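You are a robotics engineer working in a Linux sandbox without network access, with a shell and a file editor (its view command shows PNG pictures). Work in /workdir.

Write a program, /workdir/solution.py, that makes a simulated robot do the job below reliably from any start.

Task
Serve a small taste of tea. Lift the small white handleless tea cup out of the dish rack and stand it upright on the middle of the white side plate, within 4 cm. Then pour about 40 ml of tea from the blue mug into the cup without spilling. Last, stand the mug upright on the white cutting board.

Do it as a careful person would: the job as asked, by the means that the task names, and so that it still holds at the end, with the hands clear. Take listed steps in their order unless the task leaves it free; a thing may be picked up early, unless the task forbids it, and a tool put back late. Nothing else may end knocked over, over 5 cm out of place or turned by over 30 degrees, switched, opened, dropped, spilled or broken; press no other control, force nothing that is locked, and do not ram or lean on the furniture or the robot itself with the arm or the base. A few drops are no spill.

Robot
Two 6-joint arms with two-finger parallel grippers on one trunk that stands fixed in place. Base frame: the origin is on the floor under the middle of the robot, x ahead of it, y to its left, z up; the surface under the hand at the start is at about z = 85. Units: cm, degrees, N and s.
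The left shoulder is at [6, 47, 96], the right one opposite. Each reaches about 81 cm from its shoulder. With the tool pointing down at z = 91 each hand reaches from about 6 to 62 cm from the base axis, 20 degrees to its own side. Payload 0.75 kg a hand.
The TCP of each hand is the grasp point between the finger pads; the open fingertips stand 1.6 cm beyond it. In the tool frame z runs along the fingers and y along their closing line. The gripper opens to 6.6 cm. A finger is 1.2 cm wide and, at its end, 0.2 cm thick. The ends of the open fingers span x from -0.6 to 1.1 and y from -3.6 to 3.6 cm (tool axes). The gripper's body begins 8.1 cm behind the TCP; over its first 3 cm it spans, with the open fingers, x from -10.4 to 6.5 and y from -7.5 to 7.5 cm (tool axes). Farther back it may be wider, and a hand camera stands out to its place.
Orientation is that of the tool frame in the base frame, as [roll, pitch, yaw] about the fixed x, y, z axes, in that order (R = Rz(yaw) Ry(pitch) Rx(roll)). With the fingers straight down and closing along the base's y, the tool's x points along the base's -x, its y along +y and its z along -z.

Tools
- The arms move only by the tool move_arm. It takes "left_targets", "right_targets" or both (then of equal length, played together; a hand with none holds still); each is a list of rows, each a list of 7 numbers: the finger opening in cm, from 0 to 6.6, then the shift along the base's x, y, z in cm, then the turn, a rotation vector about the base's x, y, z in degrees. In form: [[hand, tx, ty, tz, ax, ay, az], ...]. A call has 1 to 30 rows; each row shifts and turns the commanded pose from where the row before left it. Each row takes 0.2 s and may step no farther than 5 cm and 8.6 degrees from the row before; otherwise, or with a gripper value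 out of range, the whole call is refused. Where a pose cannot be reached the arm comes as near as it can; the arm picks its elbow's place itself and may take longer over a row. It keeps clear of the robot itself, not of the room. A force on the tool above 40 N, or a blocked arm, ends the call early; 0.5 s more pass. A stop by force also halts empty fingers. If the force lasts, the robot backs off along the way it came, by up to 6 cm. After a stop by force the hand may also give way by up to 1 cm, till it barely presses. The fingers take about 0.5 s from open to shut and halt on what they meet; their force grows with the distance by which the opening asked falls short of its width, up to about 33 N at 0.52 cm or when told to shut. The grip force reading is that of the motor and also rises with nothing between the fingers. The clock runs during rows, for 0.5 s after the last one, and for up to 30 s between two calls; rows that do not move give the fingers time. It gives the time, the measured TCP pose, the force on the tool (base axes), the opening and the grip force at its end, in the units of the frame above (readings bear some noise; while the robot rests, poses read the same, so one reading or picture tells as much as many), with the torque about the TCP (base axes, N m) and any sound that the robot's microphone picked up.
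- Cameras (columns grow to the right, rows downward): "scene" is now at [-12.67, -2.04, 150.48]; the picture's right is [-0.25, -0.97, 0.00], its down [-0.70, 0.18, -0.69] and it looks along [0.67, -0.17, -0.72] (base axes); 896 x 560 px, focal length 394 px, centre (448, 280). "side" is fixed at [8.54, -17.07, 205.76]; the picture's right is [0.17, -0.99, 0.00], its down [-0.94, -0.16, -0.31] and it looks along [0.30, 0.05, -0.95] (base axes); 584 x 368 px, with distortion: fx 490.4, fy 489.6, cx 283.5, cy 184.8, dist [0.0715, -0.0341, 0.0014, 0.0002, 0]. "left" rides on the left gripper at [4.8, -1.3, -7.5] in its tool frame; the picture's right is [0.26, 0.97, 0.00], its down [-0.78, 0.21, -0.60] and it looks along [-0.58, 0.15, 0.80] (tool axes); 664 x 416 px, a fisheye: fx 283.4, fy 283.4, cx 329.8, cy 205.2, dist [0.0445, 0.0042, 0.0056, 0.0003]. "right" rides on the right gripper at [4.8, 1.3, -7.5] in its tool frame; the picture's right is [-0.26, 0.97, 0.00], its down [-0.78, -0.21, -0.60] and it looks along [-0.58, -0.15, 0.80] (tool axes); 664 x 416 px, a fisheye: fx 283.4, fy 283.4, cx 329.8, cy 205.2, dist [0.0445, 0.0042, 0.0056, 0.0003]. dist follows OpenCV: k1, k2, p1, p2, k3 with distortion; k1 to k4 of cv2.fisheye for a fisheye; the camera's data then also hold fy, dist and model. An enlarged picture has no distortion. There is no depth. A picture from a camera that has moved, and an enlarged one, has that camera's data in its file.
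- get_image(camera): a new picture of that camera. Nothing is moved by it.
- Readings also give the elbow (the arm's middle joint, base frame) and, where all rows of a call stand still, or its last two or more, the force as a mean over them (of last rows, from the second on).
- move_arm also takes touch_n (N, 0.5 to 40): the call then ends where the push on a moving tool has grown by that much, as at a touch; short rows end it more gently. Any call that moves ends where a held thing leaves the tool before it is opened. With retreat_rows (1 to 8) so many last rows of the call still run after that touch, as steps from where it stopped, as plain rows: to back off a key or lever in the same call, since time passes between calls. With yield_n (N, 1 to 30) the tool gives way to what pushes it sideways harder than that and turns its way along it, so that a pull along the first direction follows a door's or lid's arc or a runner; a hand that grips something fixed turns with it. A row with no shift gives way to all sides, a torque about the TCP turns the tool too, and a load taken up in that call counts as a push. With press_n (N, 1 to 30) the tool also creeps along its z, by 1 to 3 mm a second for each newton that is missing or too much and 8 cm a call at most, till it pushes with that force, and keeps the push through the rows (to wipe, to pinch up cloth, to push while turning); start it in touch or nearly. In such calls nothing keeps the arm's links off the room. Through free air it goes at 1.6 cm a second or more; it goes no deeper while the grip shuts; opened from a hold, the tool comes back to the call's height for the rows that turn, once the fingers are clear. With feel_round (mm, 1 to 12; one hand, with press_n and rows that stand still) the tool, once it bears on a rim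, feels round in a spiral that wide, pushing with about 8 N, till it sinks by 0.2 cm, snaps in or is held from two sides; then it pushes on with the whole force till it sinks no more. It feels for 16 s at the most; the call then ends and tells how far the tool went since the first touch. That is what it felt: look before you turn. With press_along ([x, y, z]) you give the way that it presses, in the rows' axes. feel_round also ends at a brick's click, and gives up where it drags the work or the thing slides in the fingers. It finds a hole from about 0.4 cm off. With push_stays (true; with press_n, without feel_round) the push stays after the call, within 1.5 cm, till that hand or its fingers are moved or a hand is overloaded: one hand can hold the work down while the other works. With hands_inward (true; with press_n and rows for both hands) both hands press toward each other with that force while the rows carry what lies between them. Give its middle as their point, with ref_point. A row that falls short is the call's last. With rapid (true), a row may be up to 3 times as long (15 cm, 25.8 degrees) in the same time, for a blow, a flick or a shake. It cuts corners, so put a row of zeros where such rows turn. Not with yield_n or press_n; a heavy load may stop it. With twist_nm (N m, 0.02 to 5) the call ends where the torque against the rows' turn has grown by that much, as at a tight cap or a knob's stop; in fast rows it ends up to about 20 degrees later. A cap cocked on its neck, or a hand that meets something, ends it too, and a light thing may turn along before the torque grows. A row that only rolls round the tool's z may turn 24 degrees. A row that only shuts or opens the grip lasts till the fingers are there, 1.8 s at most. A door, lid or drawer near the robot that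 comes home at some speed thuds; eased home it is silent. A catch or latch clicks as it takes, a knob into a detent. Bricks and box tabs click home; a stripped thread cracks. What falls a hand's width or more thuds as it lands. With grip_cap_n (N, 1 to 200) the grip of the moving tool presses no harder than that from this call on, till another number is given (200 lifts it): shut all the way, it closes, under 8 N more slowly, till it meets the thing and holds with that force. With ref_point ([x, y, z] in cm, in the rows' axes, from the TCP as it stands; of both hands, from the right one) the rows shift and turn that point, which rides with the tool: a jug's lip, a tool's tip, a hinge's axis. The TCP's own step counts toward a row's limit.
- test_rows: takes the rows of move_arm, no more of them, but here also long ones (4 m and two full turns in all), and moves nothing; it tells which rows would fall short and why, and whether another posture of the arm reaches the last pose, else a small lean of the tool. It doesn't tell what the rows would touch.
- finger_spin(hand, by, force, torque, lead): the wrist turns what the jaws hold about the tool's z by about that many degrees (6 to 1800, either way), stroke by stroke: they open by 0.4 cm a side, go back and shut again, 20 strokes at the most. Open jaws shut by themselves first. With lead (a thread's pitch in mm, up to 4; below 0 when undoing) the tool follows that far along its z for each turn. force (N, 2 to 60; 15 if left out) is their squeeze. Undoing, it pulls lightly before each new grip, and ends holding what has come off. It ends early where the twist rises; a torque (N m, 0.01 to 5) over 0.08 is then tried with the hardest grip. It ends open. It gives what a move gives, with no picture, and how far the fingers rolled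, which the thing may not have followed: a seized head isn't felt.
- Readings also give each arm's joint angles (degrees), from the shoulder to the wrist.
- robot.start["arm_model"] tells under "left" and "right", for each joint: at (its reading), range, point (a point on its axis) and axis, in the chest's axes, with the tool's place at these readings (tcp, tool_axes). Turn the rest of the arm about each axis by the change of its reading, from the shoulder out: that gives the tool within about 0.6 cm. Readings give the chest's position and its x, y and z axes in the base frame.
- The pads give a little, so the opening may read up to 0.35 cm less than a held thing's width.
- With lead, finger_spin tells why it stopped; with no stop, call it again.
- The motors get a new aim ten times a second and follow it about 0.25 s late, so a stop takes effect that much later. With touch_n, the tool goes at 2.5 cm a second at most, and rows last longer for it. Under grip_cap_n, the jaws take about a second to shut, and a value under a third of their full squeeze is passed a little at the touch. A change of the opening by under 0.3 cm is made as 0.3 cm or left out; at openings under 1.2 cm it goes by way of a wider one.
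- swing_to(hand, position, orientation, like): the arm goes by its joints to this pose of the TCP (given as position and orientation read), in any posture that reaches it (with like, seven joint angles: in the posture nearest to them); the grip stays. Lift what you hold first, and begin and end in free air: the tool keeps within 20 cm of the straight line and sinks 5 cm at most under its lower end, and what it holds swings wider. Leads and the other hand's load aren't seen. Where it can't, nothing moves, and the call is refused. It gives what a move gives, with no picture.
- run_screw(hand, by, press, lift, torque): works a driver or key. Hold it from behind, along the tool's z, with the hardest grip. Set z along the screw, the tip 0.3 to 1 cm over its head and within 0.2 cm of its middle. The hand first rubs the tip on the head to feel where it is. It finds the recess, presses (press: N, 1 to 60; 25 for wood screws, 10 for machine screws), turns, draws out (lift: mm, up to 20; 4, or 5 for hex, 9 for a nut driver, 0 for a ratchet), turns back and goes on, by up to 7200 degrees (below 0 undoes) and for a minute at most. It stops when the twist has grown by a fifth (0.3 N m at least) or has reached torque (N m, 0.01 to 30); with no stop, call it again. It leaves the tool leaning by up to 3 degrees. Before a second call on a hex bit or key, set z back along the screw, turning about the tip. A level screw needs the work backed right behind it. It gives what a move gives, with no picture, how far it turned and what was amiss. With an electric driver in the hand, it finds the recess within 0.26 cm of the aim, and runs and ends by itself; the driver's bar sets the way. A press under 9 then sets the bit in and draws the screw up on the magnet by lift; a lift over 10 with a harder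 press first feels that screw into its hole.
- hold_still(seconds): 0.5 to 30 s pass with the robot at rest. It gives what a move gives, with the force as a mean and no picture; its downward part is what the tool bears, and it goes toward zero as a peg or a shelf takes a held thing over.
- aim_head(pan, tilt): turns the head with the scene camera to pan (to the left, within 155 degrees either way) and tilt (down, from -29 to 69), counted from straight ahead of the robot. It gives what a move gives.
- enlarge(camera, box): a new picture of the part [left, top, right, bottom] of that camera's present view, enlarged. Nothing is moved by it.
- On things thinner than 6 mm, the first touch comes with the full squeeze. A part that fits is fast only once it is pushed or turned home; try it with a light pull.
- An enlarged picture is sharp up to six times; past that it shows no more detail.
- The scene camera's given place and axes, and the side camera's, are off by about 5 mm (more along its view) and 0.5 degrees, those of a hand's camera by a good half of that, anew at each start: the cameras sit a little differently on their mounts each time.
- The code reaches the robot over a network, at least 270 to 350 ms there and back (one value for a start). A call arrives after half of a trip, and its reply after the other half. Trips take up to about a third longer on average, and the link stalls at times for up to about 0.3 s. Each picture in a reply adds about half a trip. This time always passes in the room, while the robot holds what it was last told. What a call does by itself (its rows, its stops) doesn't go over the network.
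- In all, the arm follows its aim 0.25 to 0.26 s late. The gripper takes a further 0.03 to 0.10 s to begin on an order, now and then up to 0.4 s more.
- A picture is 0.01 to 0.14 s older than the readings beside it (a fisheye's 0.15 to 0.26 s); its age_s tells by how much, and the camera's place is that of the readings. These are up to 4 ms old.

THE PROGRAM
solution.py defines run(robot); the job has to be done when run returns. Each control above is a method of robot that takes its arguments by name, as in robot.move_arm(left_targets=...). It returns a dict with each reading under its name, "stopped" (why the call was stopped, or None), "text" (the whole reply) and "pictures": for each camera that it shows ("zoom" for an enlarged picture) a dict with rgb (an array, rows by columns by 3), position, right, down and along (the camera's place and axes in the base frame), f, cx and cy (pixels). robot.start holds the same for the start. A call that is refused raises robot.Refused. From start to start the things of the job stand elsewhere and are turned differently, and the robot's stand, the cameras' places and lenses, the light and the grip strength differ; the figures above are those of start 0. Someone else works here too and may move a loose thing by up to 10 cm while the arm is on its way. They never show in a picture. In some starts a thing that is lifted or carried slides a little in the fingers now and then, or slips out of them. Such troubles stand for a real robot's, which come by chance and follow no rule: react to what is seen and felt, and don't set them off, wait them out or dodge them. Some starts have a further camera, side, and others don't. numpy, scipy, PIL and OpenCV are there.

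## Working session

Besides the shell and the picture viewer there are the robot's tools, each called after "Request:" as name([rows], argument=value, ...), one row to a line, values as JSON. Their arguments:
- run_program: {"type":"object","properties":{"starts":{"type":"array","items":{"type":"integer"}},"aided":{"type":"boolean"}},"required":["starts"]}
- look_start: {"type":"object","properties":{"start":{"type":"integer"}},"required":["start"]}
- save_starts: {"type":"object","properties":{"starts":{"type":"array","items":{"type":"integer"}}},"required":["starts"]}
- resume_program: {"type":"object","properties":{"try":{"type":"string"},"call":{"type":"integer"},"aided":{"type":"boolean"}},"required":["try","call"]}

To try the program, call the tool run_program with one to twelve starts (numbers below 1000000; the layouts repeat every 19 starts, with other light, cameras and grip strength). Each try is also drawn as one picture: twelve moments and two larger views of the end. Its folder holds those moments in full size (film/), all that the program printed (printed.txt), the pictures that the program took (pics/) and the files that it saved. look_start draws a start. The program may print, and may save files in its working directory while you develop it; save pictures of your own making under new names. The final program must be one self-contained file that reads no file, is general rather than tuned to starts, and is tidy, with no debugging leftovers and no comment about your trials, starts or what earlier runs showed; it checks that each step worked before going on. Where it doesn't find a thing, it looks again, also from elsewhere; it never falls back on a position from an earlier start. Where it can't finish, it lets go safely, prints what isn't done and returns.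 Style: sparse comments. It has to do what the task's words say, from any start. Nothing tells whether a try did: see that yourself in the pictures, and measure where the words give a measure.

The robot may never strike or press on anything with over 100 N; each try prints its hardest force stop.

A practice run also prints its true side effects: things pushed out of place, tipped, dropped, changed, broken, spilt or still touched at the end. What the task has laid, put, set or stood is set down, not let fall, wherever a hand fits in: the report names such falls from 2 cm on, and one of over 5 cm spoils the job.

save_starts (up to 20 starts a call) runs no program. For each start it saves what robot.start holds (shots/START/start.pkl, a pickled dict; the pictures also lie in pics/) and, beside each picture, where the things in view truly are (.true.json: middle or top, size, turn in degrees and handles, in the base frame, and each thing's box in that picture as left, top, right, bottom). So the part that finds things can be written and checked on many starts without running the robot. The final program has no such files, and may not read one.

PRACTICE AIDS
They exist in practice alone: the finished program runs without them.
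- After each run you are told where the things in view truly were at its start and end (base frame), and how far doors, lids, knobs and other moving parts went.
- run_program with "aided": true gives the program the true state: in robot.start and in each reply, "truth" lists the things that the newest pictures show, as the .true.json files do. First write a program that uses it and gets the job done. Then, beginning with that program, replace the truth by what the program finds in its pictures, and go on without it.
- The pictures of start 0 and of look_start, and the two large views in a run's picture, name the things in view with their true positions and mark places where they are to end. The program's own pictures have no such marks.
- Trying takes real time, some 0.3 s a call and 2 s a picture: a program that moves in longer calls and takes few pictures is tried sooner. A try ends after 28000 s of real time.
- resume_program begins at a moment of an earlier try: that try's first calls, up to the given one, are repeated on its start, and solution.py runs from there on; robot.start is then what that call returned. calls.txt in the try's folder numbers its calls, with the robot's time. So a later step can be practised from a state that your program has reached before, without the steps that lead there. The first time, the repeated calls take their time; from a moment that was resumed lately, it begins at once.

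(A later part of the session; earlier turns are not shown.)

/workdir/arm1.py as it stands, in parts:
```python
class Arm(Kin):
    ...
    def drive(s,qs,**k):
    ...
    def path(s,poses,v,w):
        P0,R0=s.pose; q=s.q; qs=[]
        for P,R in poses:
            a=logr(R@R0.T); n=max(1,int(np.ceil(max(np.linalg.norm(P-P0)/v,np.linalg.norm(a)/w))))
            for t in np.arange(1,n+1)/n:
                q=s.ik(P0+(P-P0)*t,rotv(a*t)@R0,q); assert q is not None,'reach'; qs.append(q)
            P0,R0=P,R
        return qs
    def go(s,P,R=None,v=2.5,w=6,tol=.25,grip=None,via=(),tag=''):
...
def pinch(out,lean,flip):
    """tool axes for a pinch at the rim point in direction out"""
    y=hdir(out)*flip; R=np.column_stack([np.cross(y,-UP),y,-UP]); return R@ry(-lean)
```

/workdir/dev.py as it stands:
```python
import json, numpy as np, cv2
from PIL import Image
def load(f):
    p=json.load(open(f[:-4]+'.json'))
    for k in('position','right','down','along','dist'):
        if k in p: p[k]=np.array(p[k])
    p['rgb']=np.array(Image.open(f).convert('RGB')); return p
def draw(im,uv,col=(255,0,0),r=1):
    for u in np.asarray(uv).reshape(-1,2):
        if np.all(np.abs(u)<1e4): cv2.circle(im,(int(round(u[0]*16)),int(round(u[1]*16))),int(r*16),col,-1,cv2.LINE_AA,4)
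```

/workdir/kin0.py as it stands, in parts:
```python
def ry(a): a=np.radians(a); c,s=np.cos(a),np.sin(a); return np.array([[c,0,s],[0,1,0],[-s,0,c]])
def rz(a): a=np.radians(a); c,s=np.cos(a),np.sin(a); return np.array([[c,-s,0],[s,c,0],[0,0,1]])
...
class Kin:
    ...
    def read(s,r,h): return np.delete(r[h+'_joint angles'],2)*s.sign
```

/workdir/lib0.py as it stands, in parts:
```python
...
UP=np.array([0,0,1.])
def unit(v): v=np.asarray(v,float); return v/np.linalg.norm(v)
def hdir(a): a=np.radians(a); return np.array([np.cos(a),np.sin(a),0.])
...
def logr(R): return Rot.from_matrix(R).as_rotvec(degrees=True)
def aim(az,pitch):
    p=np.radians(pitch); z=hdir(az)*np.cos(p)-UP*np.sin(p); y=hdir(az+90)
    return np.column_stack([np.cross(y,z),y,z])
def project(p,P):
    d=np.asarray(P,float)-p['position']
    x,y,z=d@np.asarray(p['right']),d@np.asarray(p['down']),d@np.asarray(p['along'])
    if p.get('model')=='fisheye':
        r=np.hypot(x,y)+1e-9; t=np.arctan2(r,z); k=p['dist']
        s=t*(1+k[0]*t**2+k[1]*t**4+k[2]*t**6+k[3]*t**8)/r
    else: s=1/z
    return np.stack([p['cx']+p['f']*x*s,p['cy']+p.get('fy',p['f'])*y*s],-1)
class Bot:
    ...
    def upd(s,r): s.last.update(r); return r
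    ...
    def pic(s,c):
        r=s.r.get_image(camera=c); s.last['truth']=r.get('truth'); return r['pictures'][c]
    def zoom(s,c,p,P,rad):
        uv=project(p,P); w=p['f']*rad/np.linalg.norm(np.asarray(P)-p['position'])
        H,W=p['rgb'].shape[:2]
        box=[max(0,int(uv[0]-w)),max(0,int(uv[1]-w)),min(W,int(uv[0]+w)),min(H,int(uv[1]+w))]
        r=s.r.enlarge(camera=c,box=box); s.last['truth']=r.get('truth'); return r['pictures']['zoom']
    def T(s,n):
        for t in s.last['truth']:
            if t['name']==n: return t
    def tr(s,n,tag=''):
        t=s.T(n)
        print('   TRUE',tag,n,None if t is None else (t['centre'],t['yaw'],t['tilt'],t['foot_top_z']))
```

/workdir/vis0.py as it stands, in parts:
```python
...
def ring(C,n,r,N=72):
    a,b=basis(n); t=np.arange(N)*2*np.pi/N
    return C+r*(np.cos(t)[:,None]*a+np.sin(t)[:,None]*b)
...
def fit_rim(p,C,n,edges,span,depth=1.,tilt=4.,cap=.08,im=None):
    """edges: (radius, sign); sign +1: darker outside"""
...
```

View /workdir/pics/b.png

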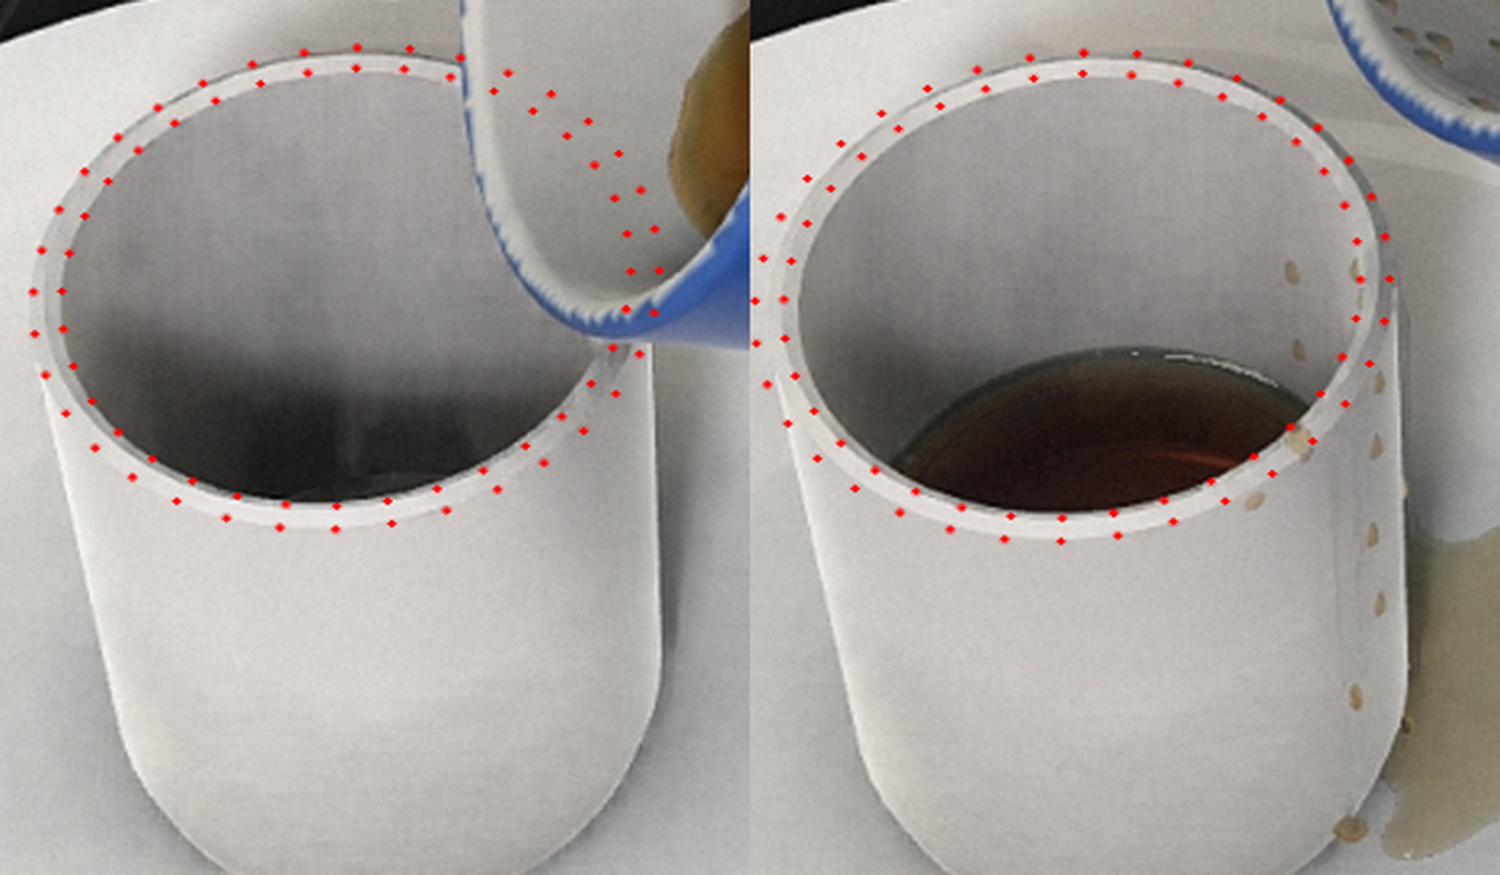

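View /workdir/pics/a.png

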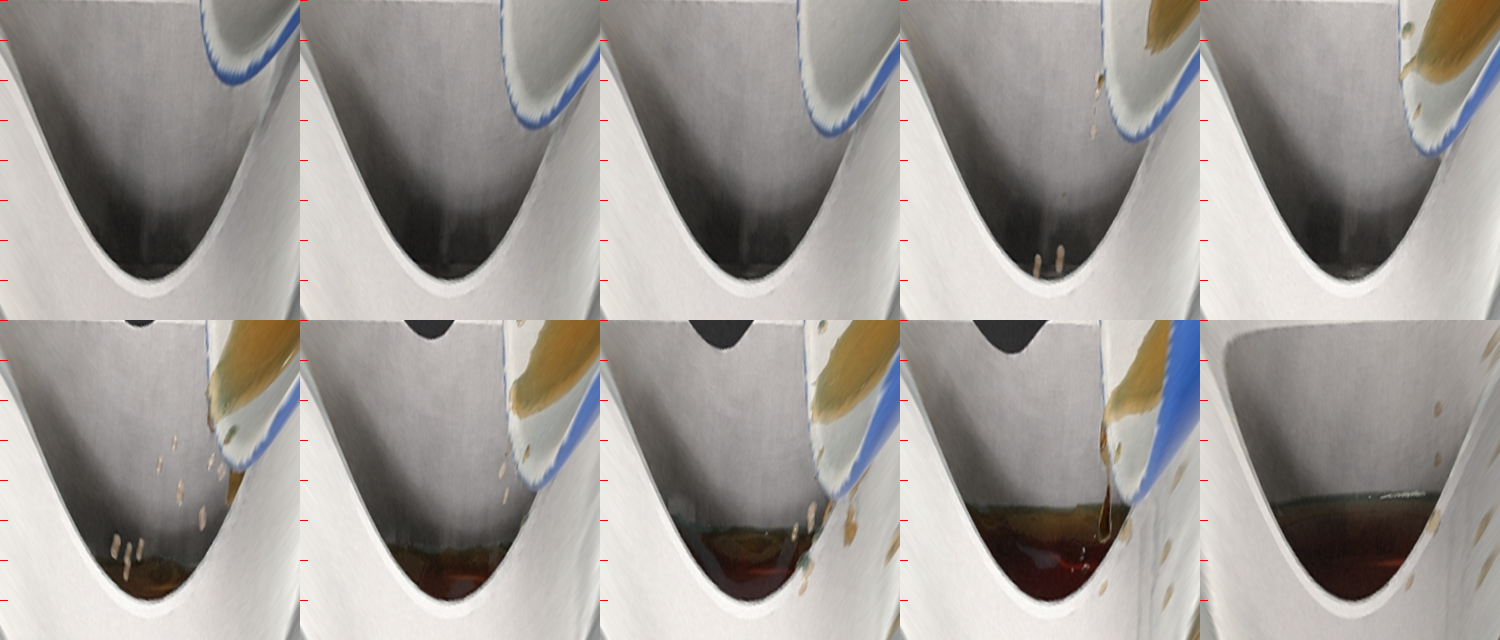

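```bash
cd /workdir; cat > t.py <<'EOF'
exec(open('lib0.py').read()+open('kin0.py').read()+open('vis0.py').read()+open('arm1.py').read()+open('dev.py').read())
P='runs/010_start0/pics/'
c=np.array([35.6,8.9,92.6])
def blue(p):
    f=p['rgb'].astype(np.float32); return np.log((f[...,0]+25)/(f[...,2]+25))
p=load(P+'155_zoom.png')
for r in(2.8,2.84,2.88,2.92):
    C,n,q=fit_rim(p,[35.82,8.36,92.7],UP,[(r,-1)],.3,3,.01); print(r,C,q)
ov=[]
TH={97:40,102:50,111:56,120:62,124:65,129:68,133:71,137:74,142:77,146:80,151:83,156:40}
for k,th in TH.items():
    p=load(P+f'{k:03d}_left.png')
    C,n,q=fit_rim(p,[35,9.4,92.5],UP,[(2.86,-1)],1.0,1.5,2)
    Rc=np.column_stack([p['right'],p['down'],p['along']])
    Rt=Rc@np.linalg.inv(np.array([[0.26,0.97,0],[-.78,.21,-.6],[-.58,.15,.8]]).T); T=p['position']-Rt@[4.8,-1.3,-7.5]
    m,nm,qm=fit_rim(p,T+Rt@[0,3.7,-1.8],-Rt[:,2],[(3.78,1)],1.2,1.5,4,im=blue(p))
    low=unit(-UP+nm*nm[2]); lip=m+3.9*low
    print(k,th,C,(n*57.3)[:2],round(q,2),'| mug',Rt.T@(m-T),(Rt.T@nm*57.3)[:2],round(qm,2),'tilt',round(np.degrees(np.arccos(nm[2])),1),'lip-cup',lip-C)
    im=p['rgb'].copy()
    draw(im,project(p,ring(C,n,2.86,48)),r=.8); draw(im,project(p,ring(m,nm,3.78,48)),r=.8,col=(0,255,0))
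    ov.append(im[60:370,310:])
Image.fromarray(np.vstack([np.hstack([ov[0],ov[2]]),np.hstack([ov[5],ov[8]])])).resize((1416,1240),Image.LANCZOS).save('pics/b.png')
for th,cen,yaw,tilt in((40,[39.4,1.1,95.5],20,41),(50,[39,2,95.1],19,51),(62,[38.7,2,95.4],18,63),(77,[38.3,2.3,96.3],16,77)):
    h=hdir(yaw); nm=hdir(105)*np.sin(np.radians(tilt))+UP*np.cos(np.radians(tilt)); m=np.array(cen)-1.9*h+4.75*nm
    print(th,m+3.9*unit(-UP+nm*nm[2])-c)
EOF
python3 t.py
```

```text
2.8 [36.47  8.53 91.9 ] 0.9333333333333333
2.84 [37.16  8.66 91.06] 0.9333333333333333
2.88 [37.86  8.78 90.23] 0.9333333333333333
2.92 [38.55  8.9  89.39] 0.9333333333333333
97 40 [34.57  9.55 92.26] [0.14 1.94] 0.39 | mug [ 0.48  3.91 -1.78] [1.67 2.65] 0.49 tilt 42.6 lip-cup [ 0.87 -2.74  4.55]
102 50 [34.83  9.65 91.86] [0.59 0.45] 0.29 | mug [ 0.48  3.92 -1.79] [1.94 2.48] 0.53 tilt 52.3 lip-cup [ 0.23 -1.8   3.53]
111 56 [34.98  9.5  91.97] [0.45 0.65] 0.33 | mug [ 0.49  3.9  -1.79] [1.57 2.26] 0.47 tilt 58.5 lip-cup [ 0.18 -1.7   2.99]
120 62 [35.13  9.37 92.06] [-0.32  0.66] 0.34 | mug [ 0.49  3.91 -1.8 ] [2.01 2.27] 0.5 tilt 64.4 lip-cup [-0.   -1.64  2.47]
124 65 [35.2   9.34 92.06] [-0.02  0.53] 0.34 | mug [ 0.49  3.9  -1.8 ] [1.91 2.28] 0.49 tilt 67.2 lip-cup [-0.01 -1.54  2.4 ]
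129 68 [35.32  9.34 92.07] [-0.3   0.07] 0.36 | mug [ 0.43  4.03 -1.43] [-1.75 -0.81] 0.36 tilt 67.5 lip-cup [ 0.09 -1.71  2.1 ]
133 71 [35.42  9.3  92.05] [-0.56 -0.08] 0.38 | mug [ 0.47  3.91 -1.66] [-0.49  1.07] 0.41 tilt 71.9 lip-cup [-0.14 -1.59  2.19]
137 74 [35.5   9.28 92.2 ] [-0.94  0.15] 0.33 | mug [ 0.48  3.86 -1.8 ] [1.05 1.81] 0.49 tilt 76.4 lip-cup [-0.32 -1.73  2.11]
142 77 [35.64  9.36 91.94] [-0.13  0.12] 0.31 | mug [ 0.48  3.88 -1.81] [1.63 1.93] 0.49 tilt 78.8 lip-cup [-0.4  -1.72  2.07]
146 80 [35.96  9.44 91.19] [-0.01 -1.53] 0.37 | mug [ 0.48  3.88 -1.81] [1.85 1.81] 0.51 tilt 81.6 lip-cup [-0.65 -1.81  2.64]
151 83 [35.87  9.31 91.88] [-0.34  0.38] 0.29 | mug [ 0.48  3.88 -1.81] [1.63 1.66] 0.5 tilt 84.8 lip-cup [-0.43 -1.59  1.83]
156 40 [34.72  9.6  92.03] [ 1.07 -0.34] 0.57 | mug [ 0.47  3.89 -1.79] [1.21 2.2 ] 0.49 tilt 42.3 lip-cup [ 0.73 -2.93  4.81]
40 [ 0.45 -2.6   3.93]
50 [ 0.01 -1.58  2.46]
62 [-0.26 -1.69  1.48]
77 [-0.55 -1.81  0.97]
```

View /workdir/pics/b.png

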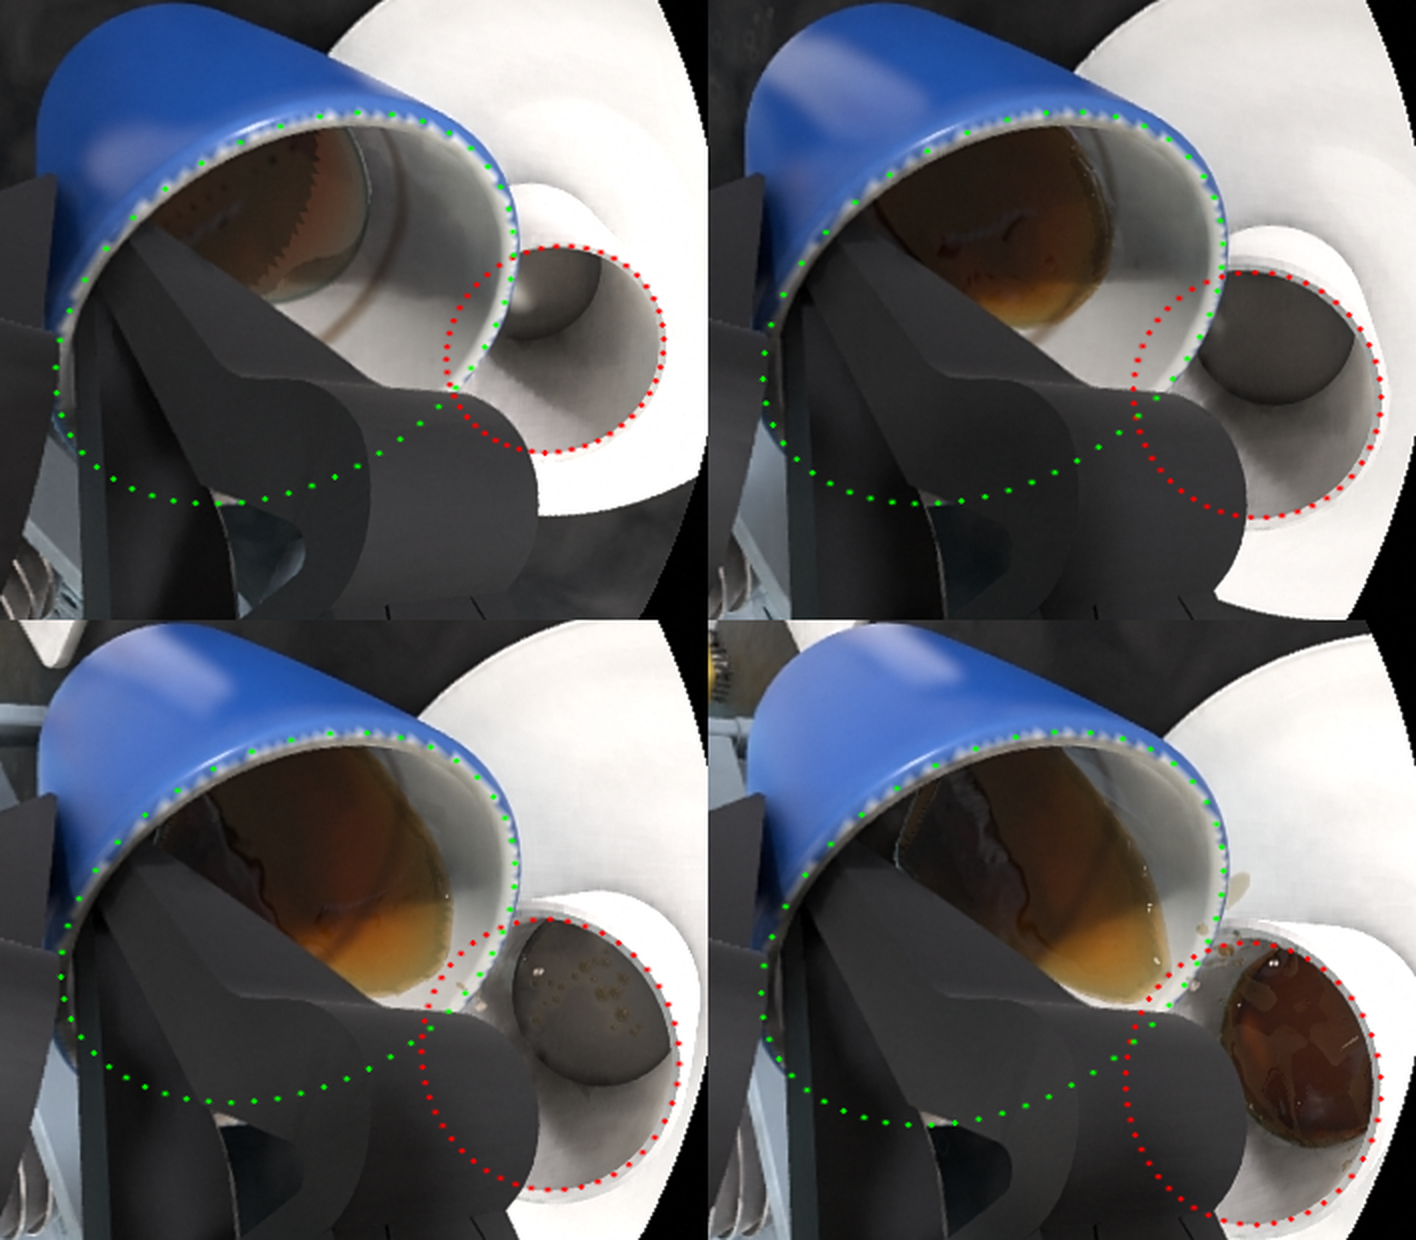

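```bash
cd /workdir; sed -n 90,100p runs/010_start0/calls.txt; cat > e7.py <<'EOF'
def run(robot):
    b=Bot(robot); B=Arm(b,'left'); B.grip=0
    p=b.pic('scene')
    c=np.array([35.6,8.9,92.6]); azp=105; cc=c+[.6,1.1,1.0]
    def pose(th,back,up):
        M=rz(azp)@ry(th); lip=cc-hdir(azp)*back+UP*up
        return lip+M@np.array([-7.45,0,-2.2]),M@pinch(180,0,-1)
    f=lambda th:pose(th,-.7,1.+3.8/np.tan(np.radians(th)))
    B.go(*f(50),v=.5,w=1.5); B.go(*f(60),v=.5,w=1); b.pic('left'); b.tr('mug')
    for th in range(61,78):
        r=B.drive(B.path([f(th)],.5,.25)); print(th,r['time'],B.pose[0]-f(th)[0],logr(B.pose[1]@f(th)[1].T))
        b.zoom('scene',p,c+UP*1,5); b.tr('mug')
        if th%3==0: b.pic('left')
    for i in range(4): robot.hold_still(seconds=1); b.zoom('scene',p,c+UP*1,5)
    B.go(*f(60),v=1,w=3); b.zoom('scene',p,c+UP,5); B.go(*pose(30,4,7),v=1,w=3);  b.zoom('scene',p,c,10); q=b.pic('left')
EOF
cat lib0.py kin0.py vis0.py arm1.py e7.py > solution.py; grep -n "" runs/010_start0/calls.txt | sed -n 72,84p
```

```text
90 142.3 s move_arm
91 142.6 s enlarge
92 143.2 s get_image
93 143.7 s enlarge
94 145.8 s move_arm
95 146.1 s enlarge
96 146.7 s get_image
97 147.2 s enlarge
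98 149.2 s move_arm
99 149.6 s enlarge
100 150.1 s get_image
72:72 122.1 s move_arm
73:73 124.7 s move_arm
74:74 125.1 s get_image
75:75 127.6 s move_arm
76:76 128.0 s get_image
77:77 128.6 s enlarge
78:78 132.0 s move_arm
79:79 132.4 s enlarge
80:80 132.9 s get_image
81:81 133.4 s enlarge
82:82 135.6 s move_arm
83:83 135.9 s enlarge
84:84 136.4 s get_image
```

Request:
resume_program(try="010_start0", call=77, aided=true)

```text
start 0: the program ran to its end; ended at 203 s after 58 calls; force stops 0; side effects: tea mug is still touched; picture: runs/011_start0/film.png
truly, at the start (base frame, cm): small tea cup middle [58.0, -7.8, 93.2], turned -90.0 degrees; side plate top [35.0, 9.1, 85.6], turned 176.0 degrees; mug middle [32.2, -12.5, 89.7], turned 132.0 degrees; board top [38.1, -39.7, 86.1], turned -94.0 degrees; beaded rice bowl middle [62.1, -16.3, 123.6], turned -60.0 degrees; plastic board middle [38.1, -39.7, 85.5], turned -94.0 degrees; dish rack middle [63.0, -4.3, 106.0], turned -90.0 degrees; beaded rice bowl middle [60.3, -17.8, 92.8], turned -90.0 degrees
truly, at the end (base frame, cm): small tea cup middle [35.6, 8.9, 89.1], turned -65.0 degrees; side plate top [35.0, 9.1, 85.6], turned 176.0 degrees; mug middle [40.7, 0.7, 97.5], turned 20.0 degrees; board top [38.1, -39.7, 86.1], turned -94.0 degrees; side plate middle [35.0, 9.1, 86.0], turned 176.0 degrees; cream soup bowl middle [60.0, 1.4, 97.8], turned -90.0 degrees; cream soup bowl middle [60.0, 1.3, 96.4], turned -90.0 degrees; cream soup bowl middle [60.0, 1.4, 95.1], turned -90.0 degrees; cream soup bowl middle [60.1, 1.4, 93.7], turned -90.0 degrees; cream soup bowl middle [60.0, 1.4, 92.4], turned -90.0 degrees; dish rack middle [62.8, -4.4, 106.0], turned -90.0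 degrees; plastic board middle [38.1, -39.7, 85.5], turned -94.0 degrees; beaded rice bowl middle [60.2, -17.9, 92.8], turned -90.0 degrees; patterned side plate middle [68.9, -7.1, 94.5], turned -99.0 degrees; beaded rice bowl middle [62.0, -16.4, 123.6], turned -60.0 degrees
 t=135.2 left at [ 37.67   4.43 101.98] err [-0.05  0.14  1.08] [-0.09  0.17  0.49] [-0.02  0.01 -0.1 ] [ 0.4 -0.1  0.2] gain [1.22 0.88] q [-45  10  99 -43  33 -32] open 0.48
 t=138.6 left at [ 37.71   5.18 102.18] err [ 0.23 -0.06  0.03] [-0.1 -0.  -0.1] gain [1.22 0.88] q [-43   8 108 -73  29  -1] open 0.48
   TRUE  mug ([39.3, 4.4, 96.8], 18.0, 61, [90.8, 102.9])
61 141.0 [-0.    0.07  0.05] [0.17 0.15 0.3 ]
   TRUE  mug ([39.1, 4.6, 96.9], 18.0, 61, [90.9, 102.9])
62 143.6 [-0.02 -0.04  0.17] [-0.58 -0.16  0.1 ]
   TRUE  mug ([39.0, 4.4, 97.0], 18.0, 63, [91.1, 103.0])
63 145.7 [-0.05 -0.06  0.03] [ 0.03 -0.1   0.1 ]
   TRUE  mug ([39.0, 4.5, 96.9], 18.0, 63, [91.0, 102.9])
64 148.8 [ 0.07  0.13 -0.04] [-0.14 -0.25  0.1 ]
   TRUE  mug ([39.1, 4.6, 96.9], 18.0, 64, [91.0, 102.8])
65 151.2 [ 0.08  0.11 -0.03] [0.14 0.25 0.2 ]
   TRUE  mug ([39.0, 4.6, 96.9], 18.0, 65, [91.0, 102.8])
66 153.8 [-0.1  -0.06 -0.  ] [-0.03  0.1  -0.1 ]
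   TRUE  mug ([38.8, 4.5, 96.9], 18.0, 66, [91.1, 102.8])
67 157.0 [-0.05 -0.09  0.13] [ 0.15 -0.17 -0.1 ]
   TRUE  mug ([38.8, 4.5, 97.1], 17.0, 67, [91.3, 102.8])
68 159.7 [-0.02  0.11 -0.05] [-0.22  0.04  0.  ]
   TRUE  mug ([38.8, 4.7, 96.9], 17.0, 68, [91.2, 102.7])
69 162.1 [0.04 0.02 0.17] [-0.  0.  0.]
   TRUE  mug ([38.8, 4.6, 97.1], 17.0, 69, [91.4, 102.9])
70 165.2 [ 0.16 -0.02 -0.56] [ 0.07  0.12 -0.  ]
   TRUE  mug ([38.9, 4.6, 96.4], 17.0, 70, [90.7, 102.1])
71 167.8 [ 0.1   0.07 -0.47] [0.82 0.43 0.3 ]
   TRUE  mug ([38.8, 4.8, 96.6], 17.0, 70, [90.9, 102.2])
72 171.0 [ 0.04 -0.04 -0.12] [-0.03  0.1   0.2 ]
   TRUE  mug ([38.7, 4.6, 97.0], 17.0, 72, [91.4, 102.5])
73 174.1 [-0.12 -0.05  0.12] [-0.12  0.07 -0.2 ]
   TRUE  mug ([38.5, 4.6, 97.2], 17.0, 73, [91.7, 102.7])
74 176.6 [-0.13  0.08  0.06] [ 0.03 -0.1  -0.2 ]
   TRUE  mug ([38.5, 4.8, 97.2], 17.0, 74, [91.7, 102.6])
75 179.2 [0.08 0.02 0.37] [-0.48 -0.13  0.1 ]
   TRUE  mug ([38.7, 4.7, 97.5], 17.0, 75, [92.1, 102.9])
76 181.9 [-0.02  0.04 -0.  ] [0.07 0.12 0.2 ]
   TRUE  mug ([38.5, 4.8, 97.2], 17.0, 76, [91.8, 102.6])
77 184.5 [-0.05  0.03 -0.08] [ 0.03 -0.1   0.1 ]
   TRUE  mug ([38.5, 4.8, 97.1], 16.0, 77, [91.8, 102.4])
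 t=197.4 left at [ 37.36   5.11 102.07] err [-0.12 -0.13 -0.08] [-0.   0.  -0.3] gain [1.01 0.88] q [-43   8 108 -74  29  -1] open 0.48
 t=201.3 left at [ 39.37  -1.03 102.36] err [ 0.18  0.13 -0.06] [-0.5  0.1  0.4] gain [1.01 0.88] q [-51  27  63 -14  62 -63] open 0.47
```

```bash
cd /workdir; python3 - <<'EOF'
from PIL import Image, ImageDraw
import glob
fs=sorted(glob.glob('runs/011_start0/pics/*zoom.png')); print(len(fs))
fs=fs[5:]
W=Image.new('RGB',(1680,1080))
for k,f in enumerate(fs[:18]):
    im=Image.open(f); im=im.crop((260,60,820,560)) if k<17 else im.crop((300,100,700,500))
    W.paste(im.resize((280*1,250),Image.LANCZOS).resize((280,250)),((k%6)*280,(k//6)*250)); ImageDraw.Draw(W).text(((k%6)*280+3,(k//6)*250+3),f[-12:-9]+' '+str(66+k),fill=(255,255,0))
W.crop((0,0,1680,750)).save('pics/a.png')
EOF
```

```text
24
```

View /workdir/pics/a.png

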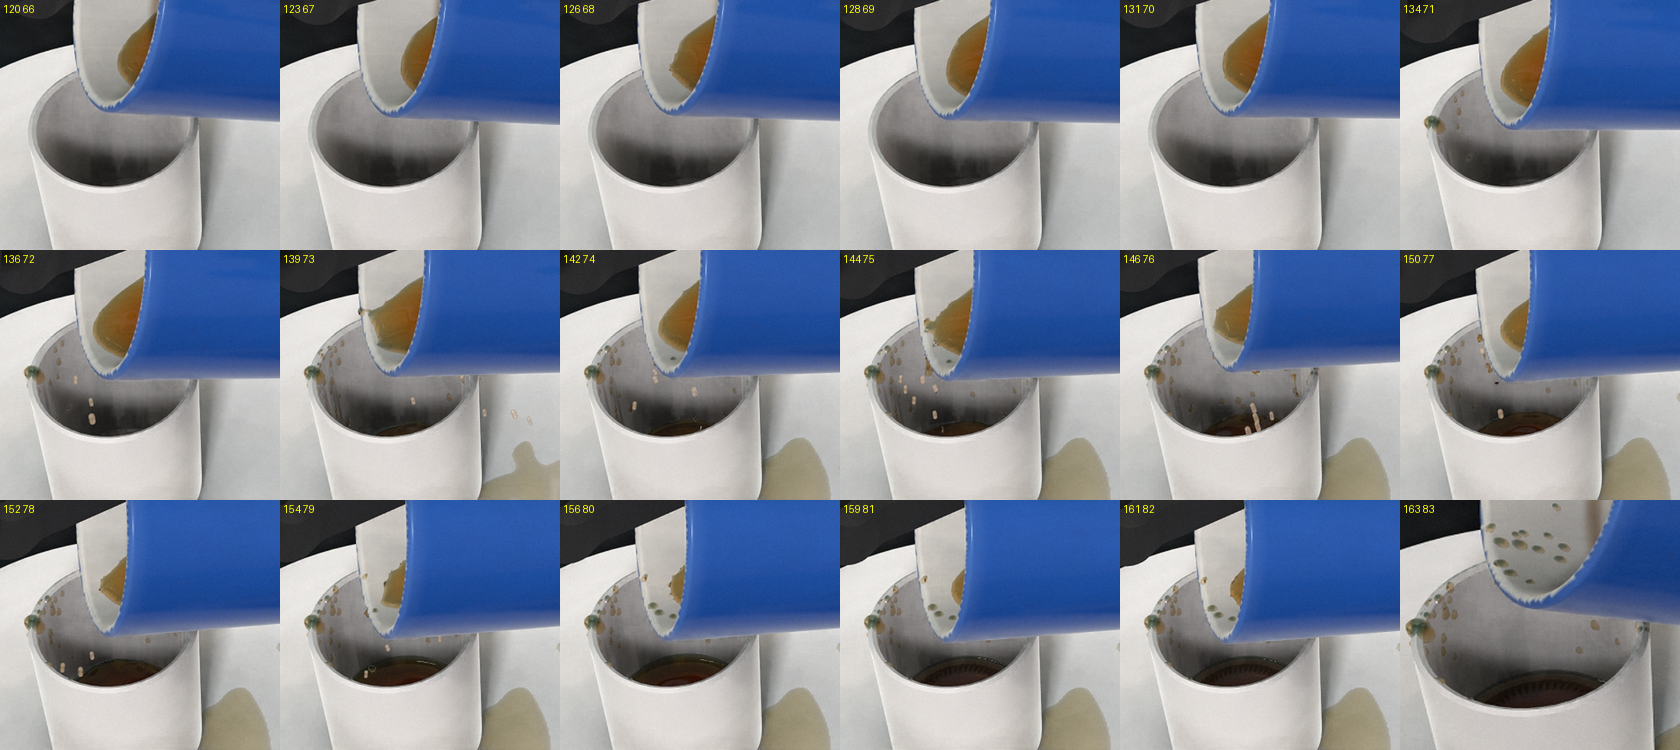

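```bash
cd /workdir; python3 - <<'EOF'
from PIL import Image, ImageDraw
import glob
P='runs/011_start0/pics/'
print([f[-12:] for f in sorted(glob.glob(P+'*.png'))][-22:])
W=Image.new('RGB',(1792,1120))
for k,n in enumerate(('139_zoom','146_zoom','165_zoom')):
    try: W.paste(Image.open(P+n+'.png'),((k%2)*896,(k//2)*560))
    except Exception as e: print(e)
fs=sorted(glob.glob(P+'*left.png'))
W.paste(Image.open(fs[-2]).crop((330,100,664,330)).resize((812,560),Image.LANCZOS),(896,560))
W.save('pics/a.png')
EOF
```

```text
['124_left.png', '126_zoom.png', '128_zoom.png', '131_zoom.png', '132_left.png', '134_zoom.png', '136_zoom.png', '139_zoom.png', '140_left.png', '142_zoom.png', '144_zoom.png', '146_zoom.png', '147_left.png', '150_zoom.png', '152_zoom.png', '154_zoom.png', '156_zoom.png', '159_zoom.png', '161_zoom.png', '163_zoom.png', '166_zoom.png', '167_left.png']
[Errno 2] No such file or directory: 'runs/011_start0/pics/165_zoom.png'
```

View /workdir/pics/a.png

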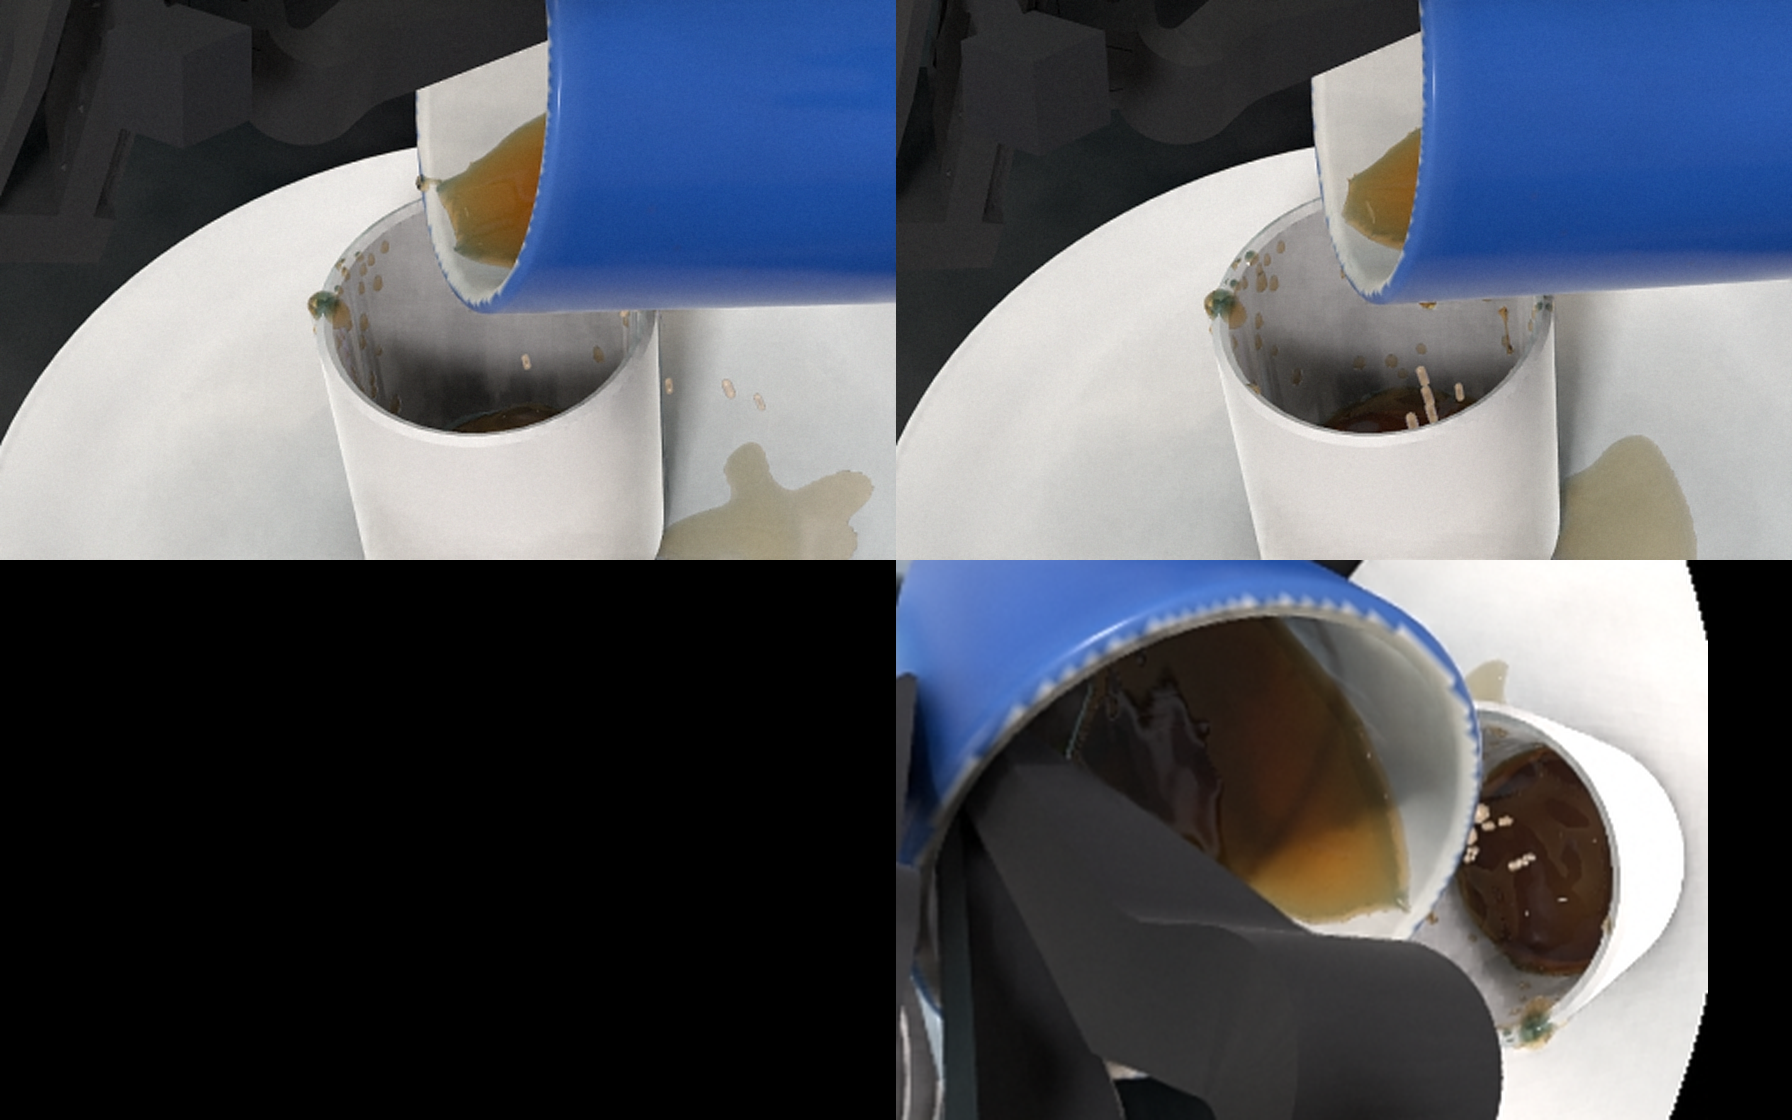

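```bash
cd /workdir; cat > e8.py <<'EOF'
import json
def run(robot):
    b=Bot(robot); A=Arm(b,'right'); B=Arm(b,'left')
    A.go([24,-50,110],aim(0,90),v=4,tol=3)
    if B.pose[0][1]<40: B.go([26,47,115],aim(0,90),v=4,tol=3)
    b.upd(robot.aim_head(pan=-6,tilt=45))
    p=b.pic('scene'); T=b.last['truth']; json.dump(T,open('truth.json','w'))
    m=b.T('mug'); m=np.array(m['centre'])-1.9*hdir(m['yaw']); c=np.array(b.T('small tea cup')['centre'])
    b.zoom('scene',p,m+UP,6.5); b.zoom('scene',p,c+UP*3,6)
    robot.enlarge(camera='scene',box=[int(v) for v in np.r_[project(p,[58,30,105]),project(p,[25,-45,85])]])
EOF
cat lib0.py kin0.py vis0.py arm1.py e8.py > solution.py
```

```text
(no output)
```

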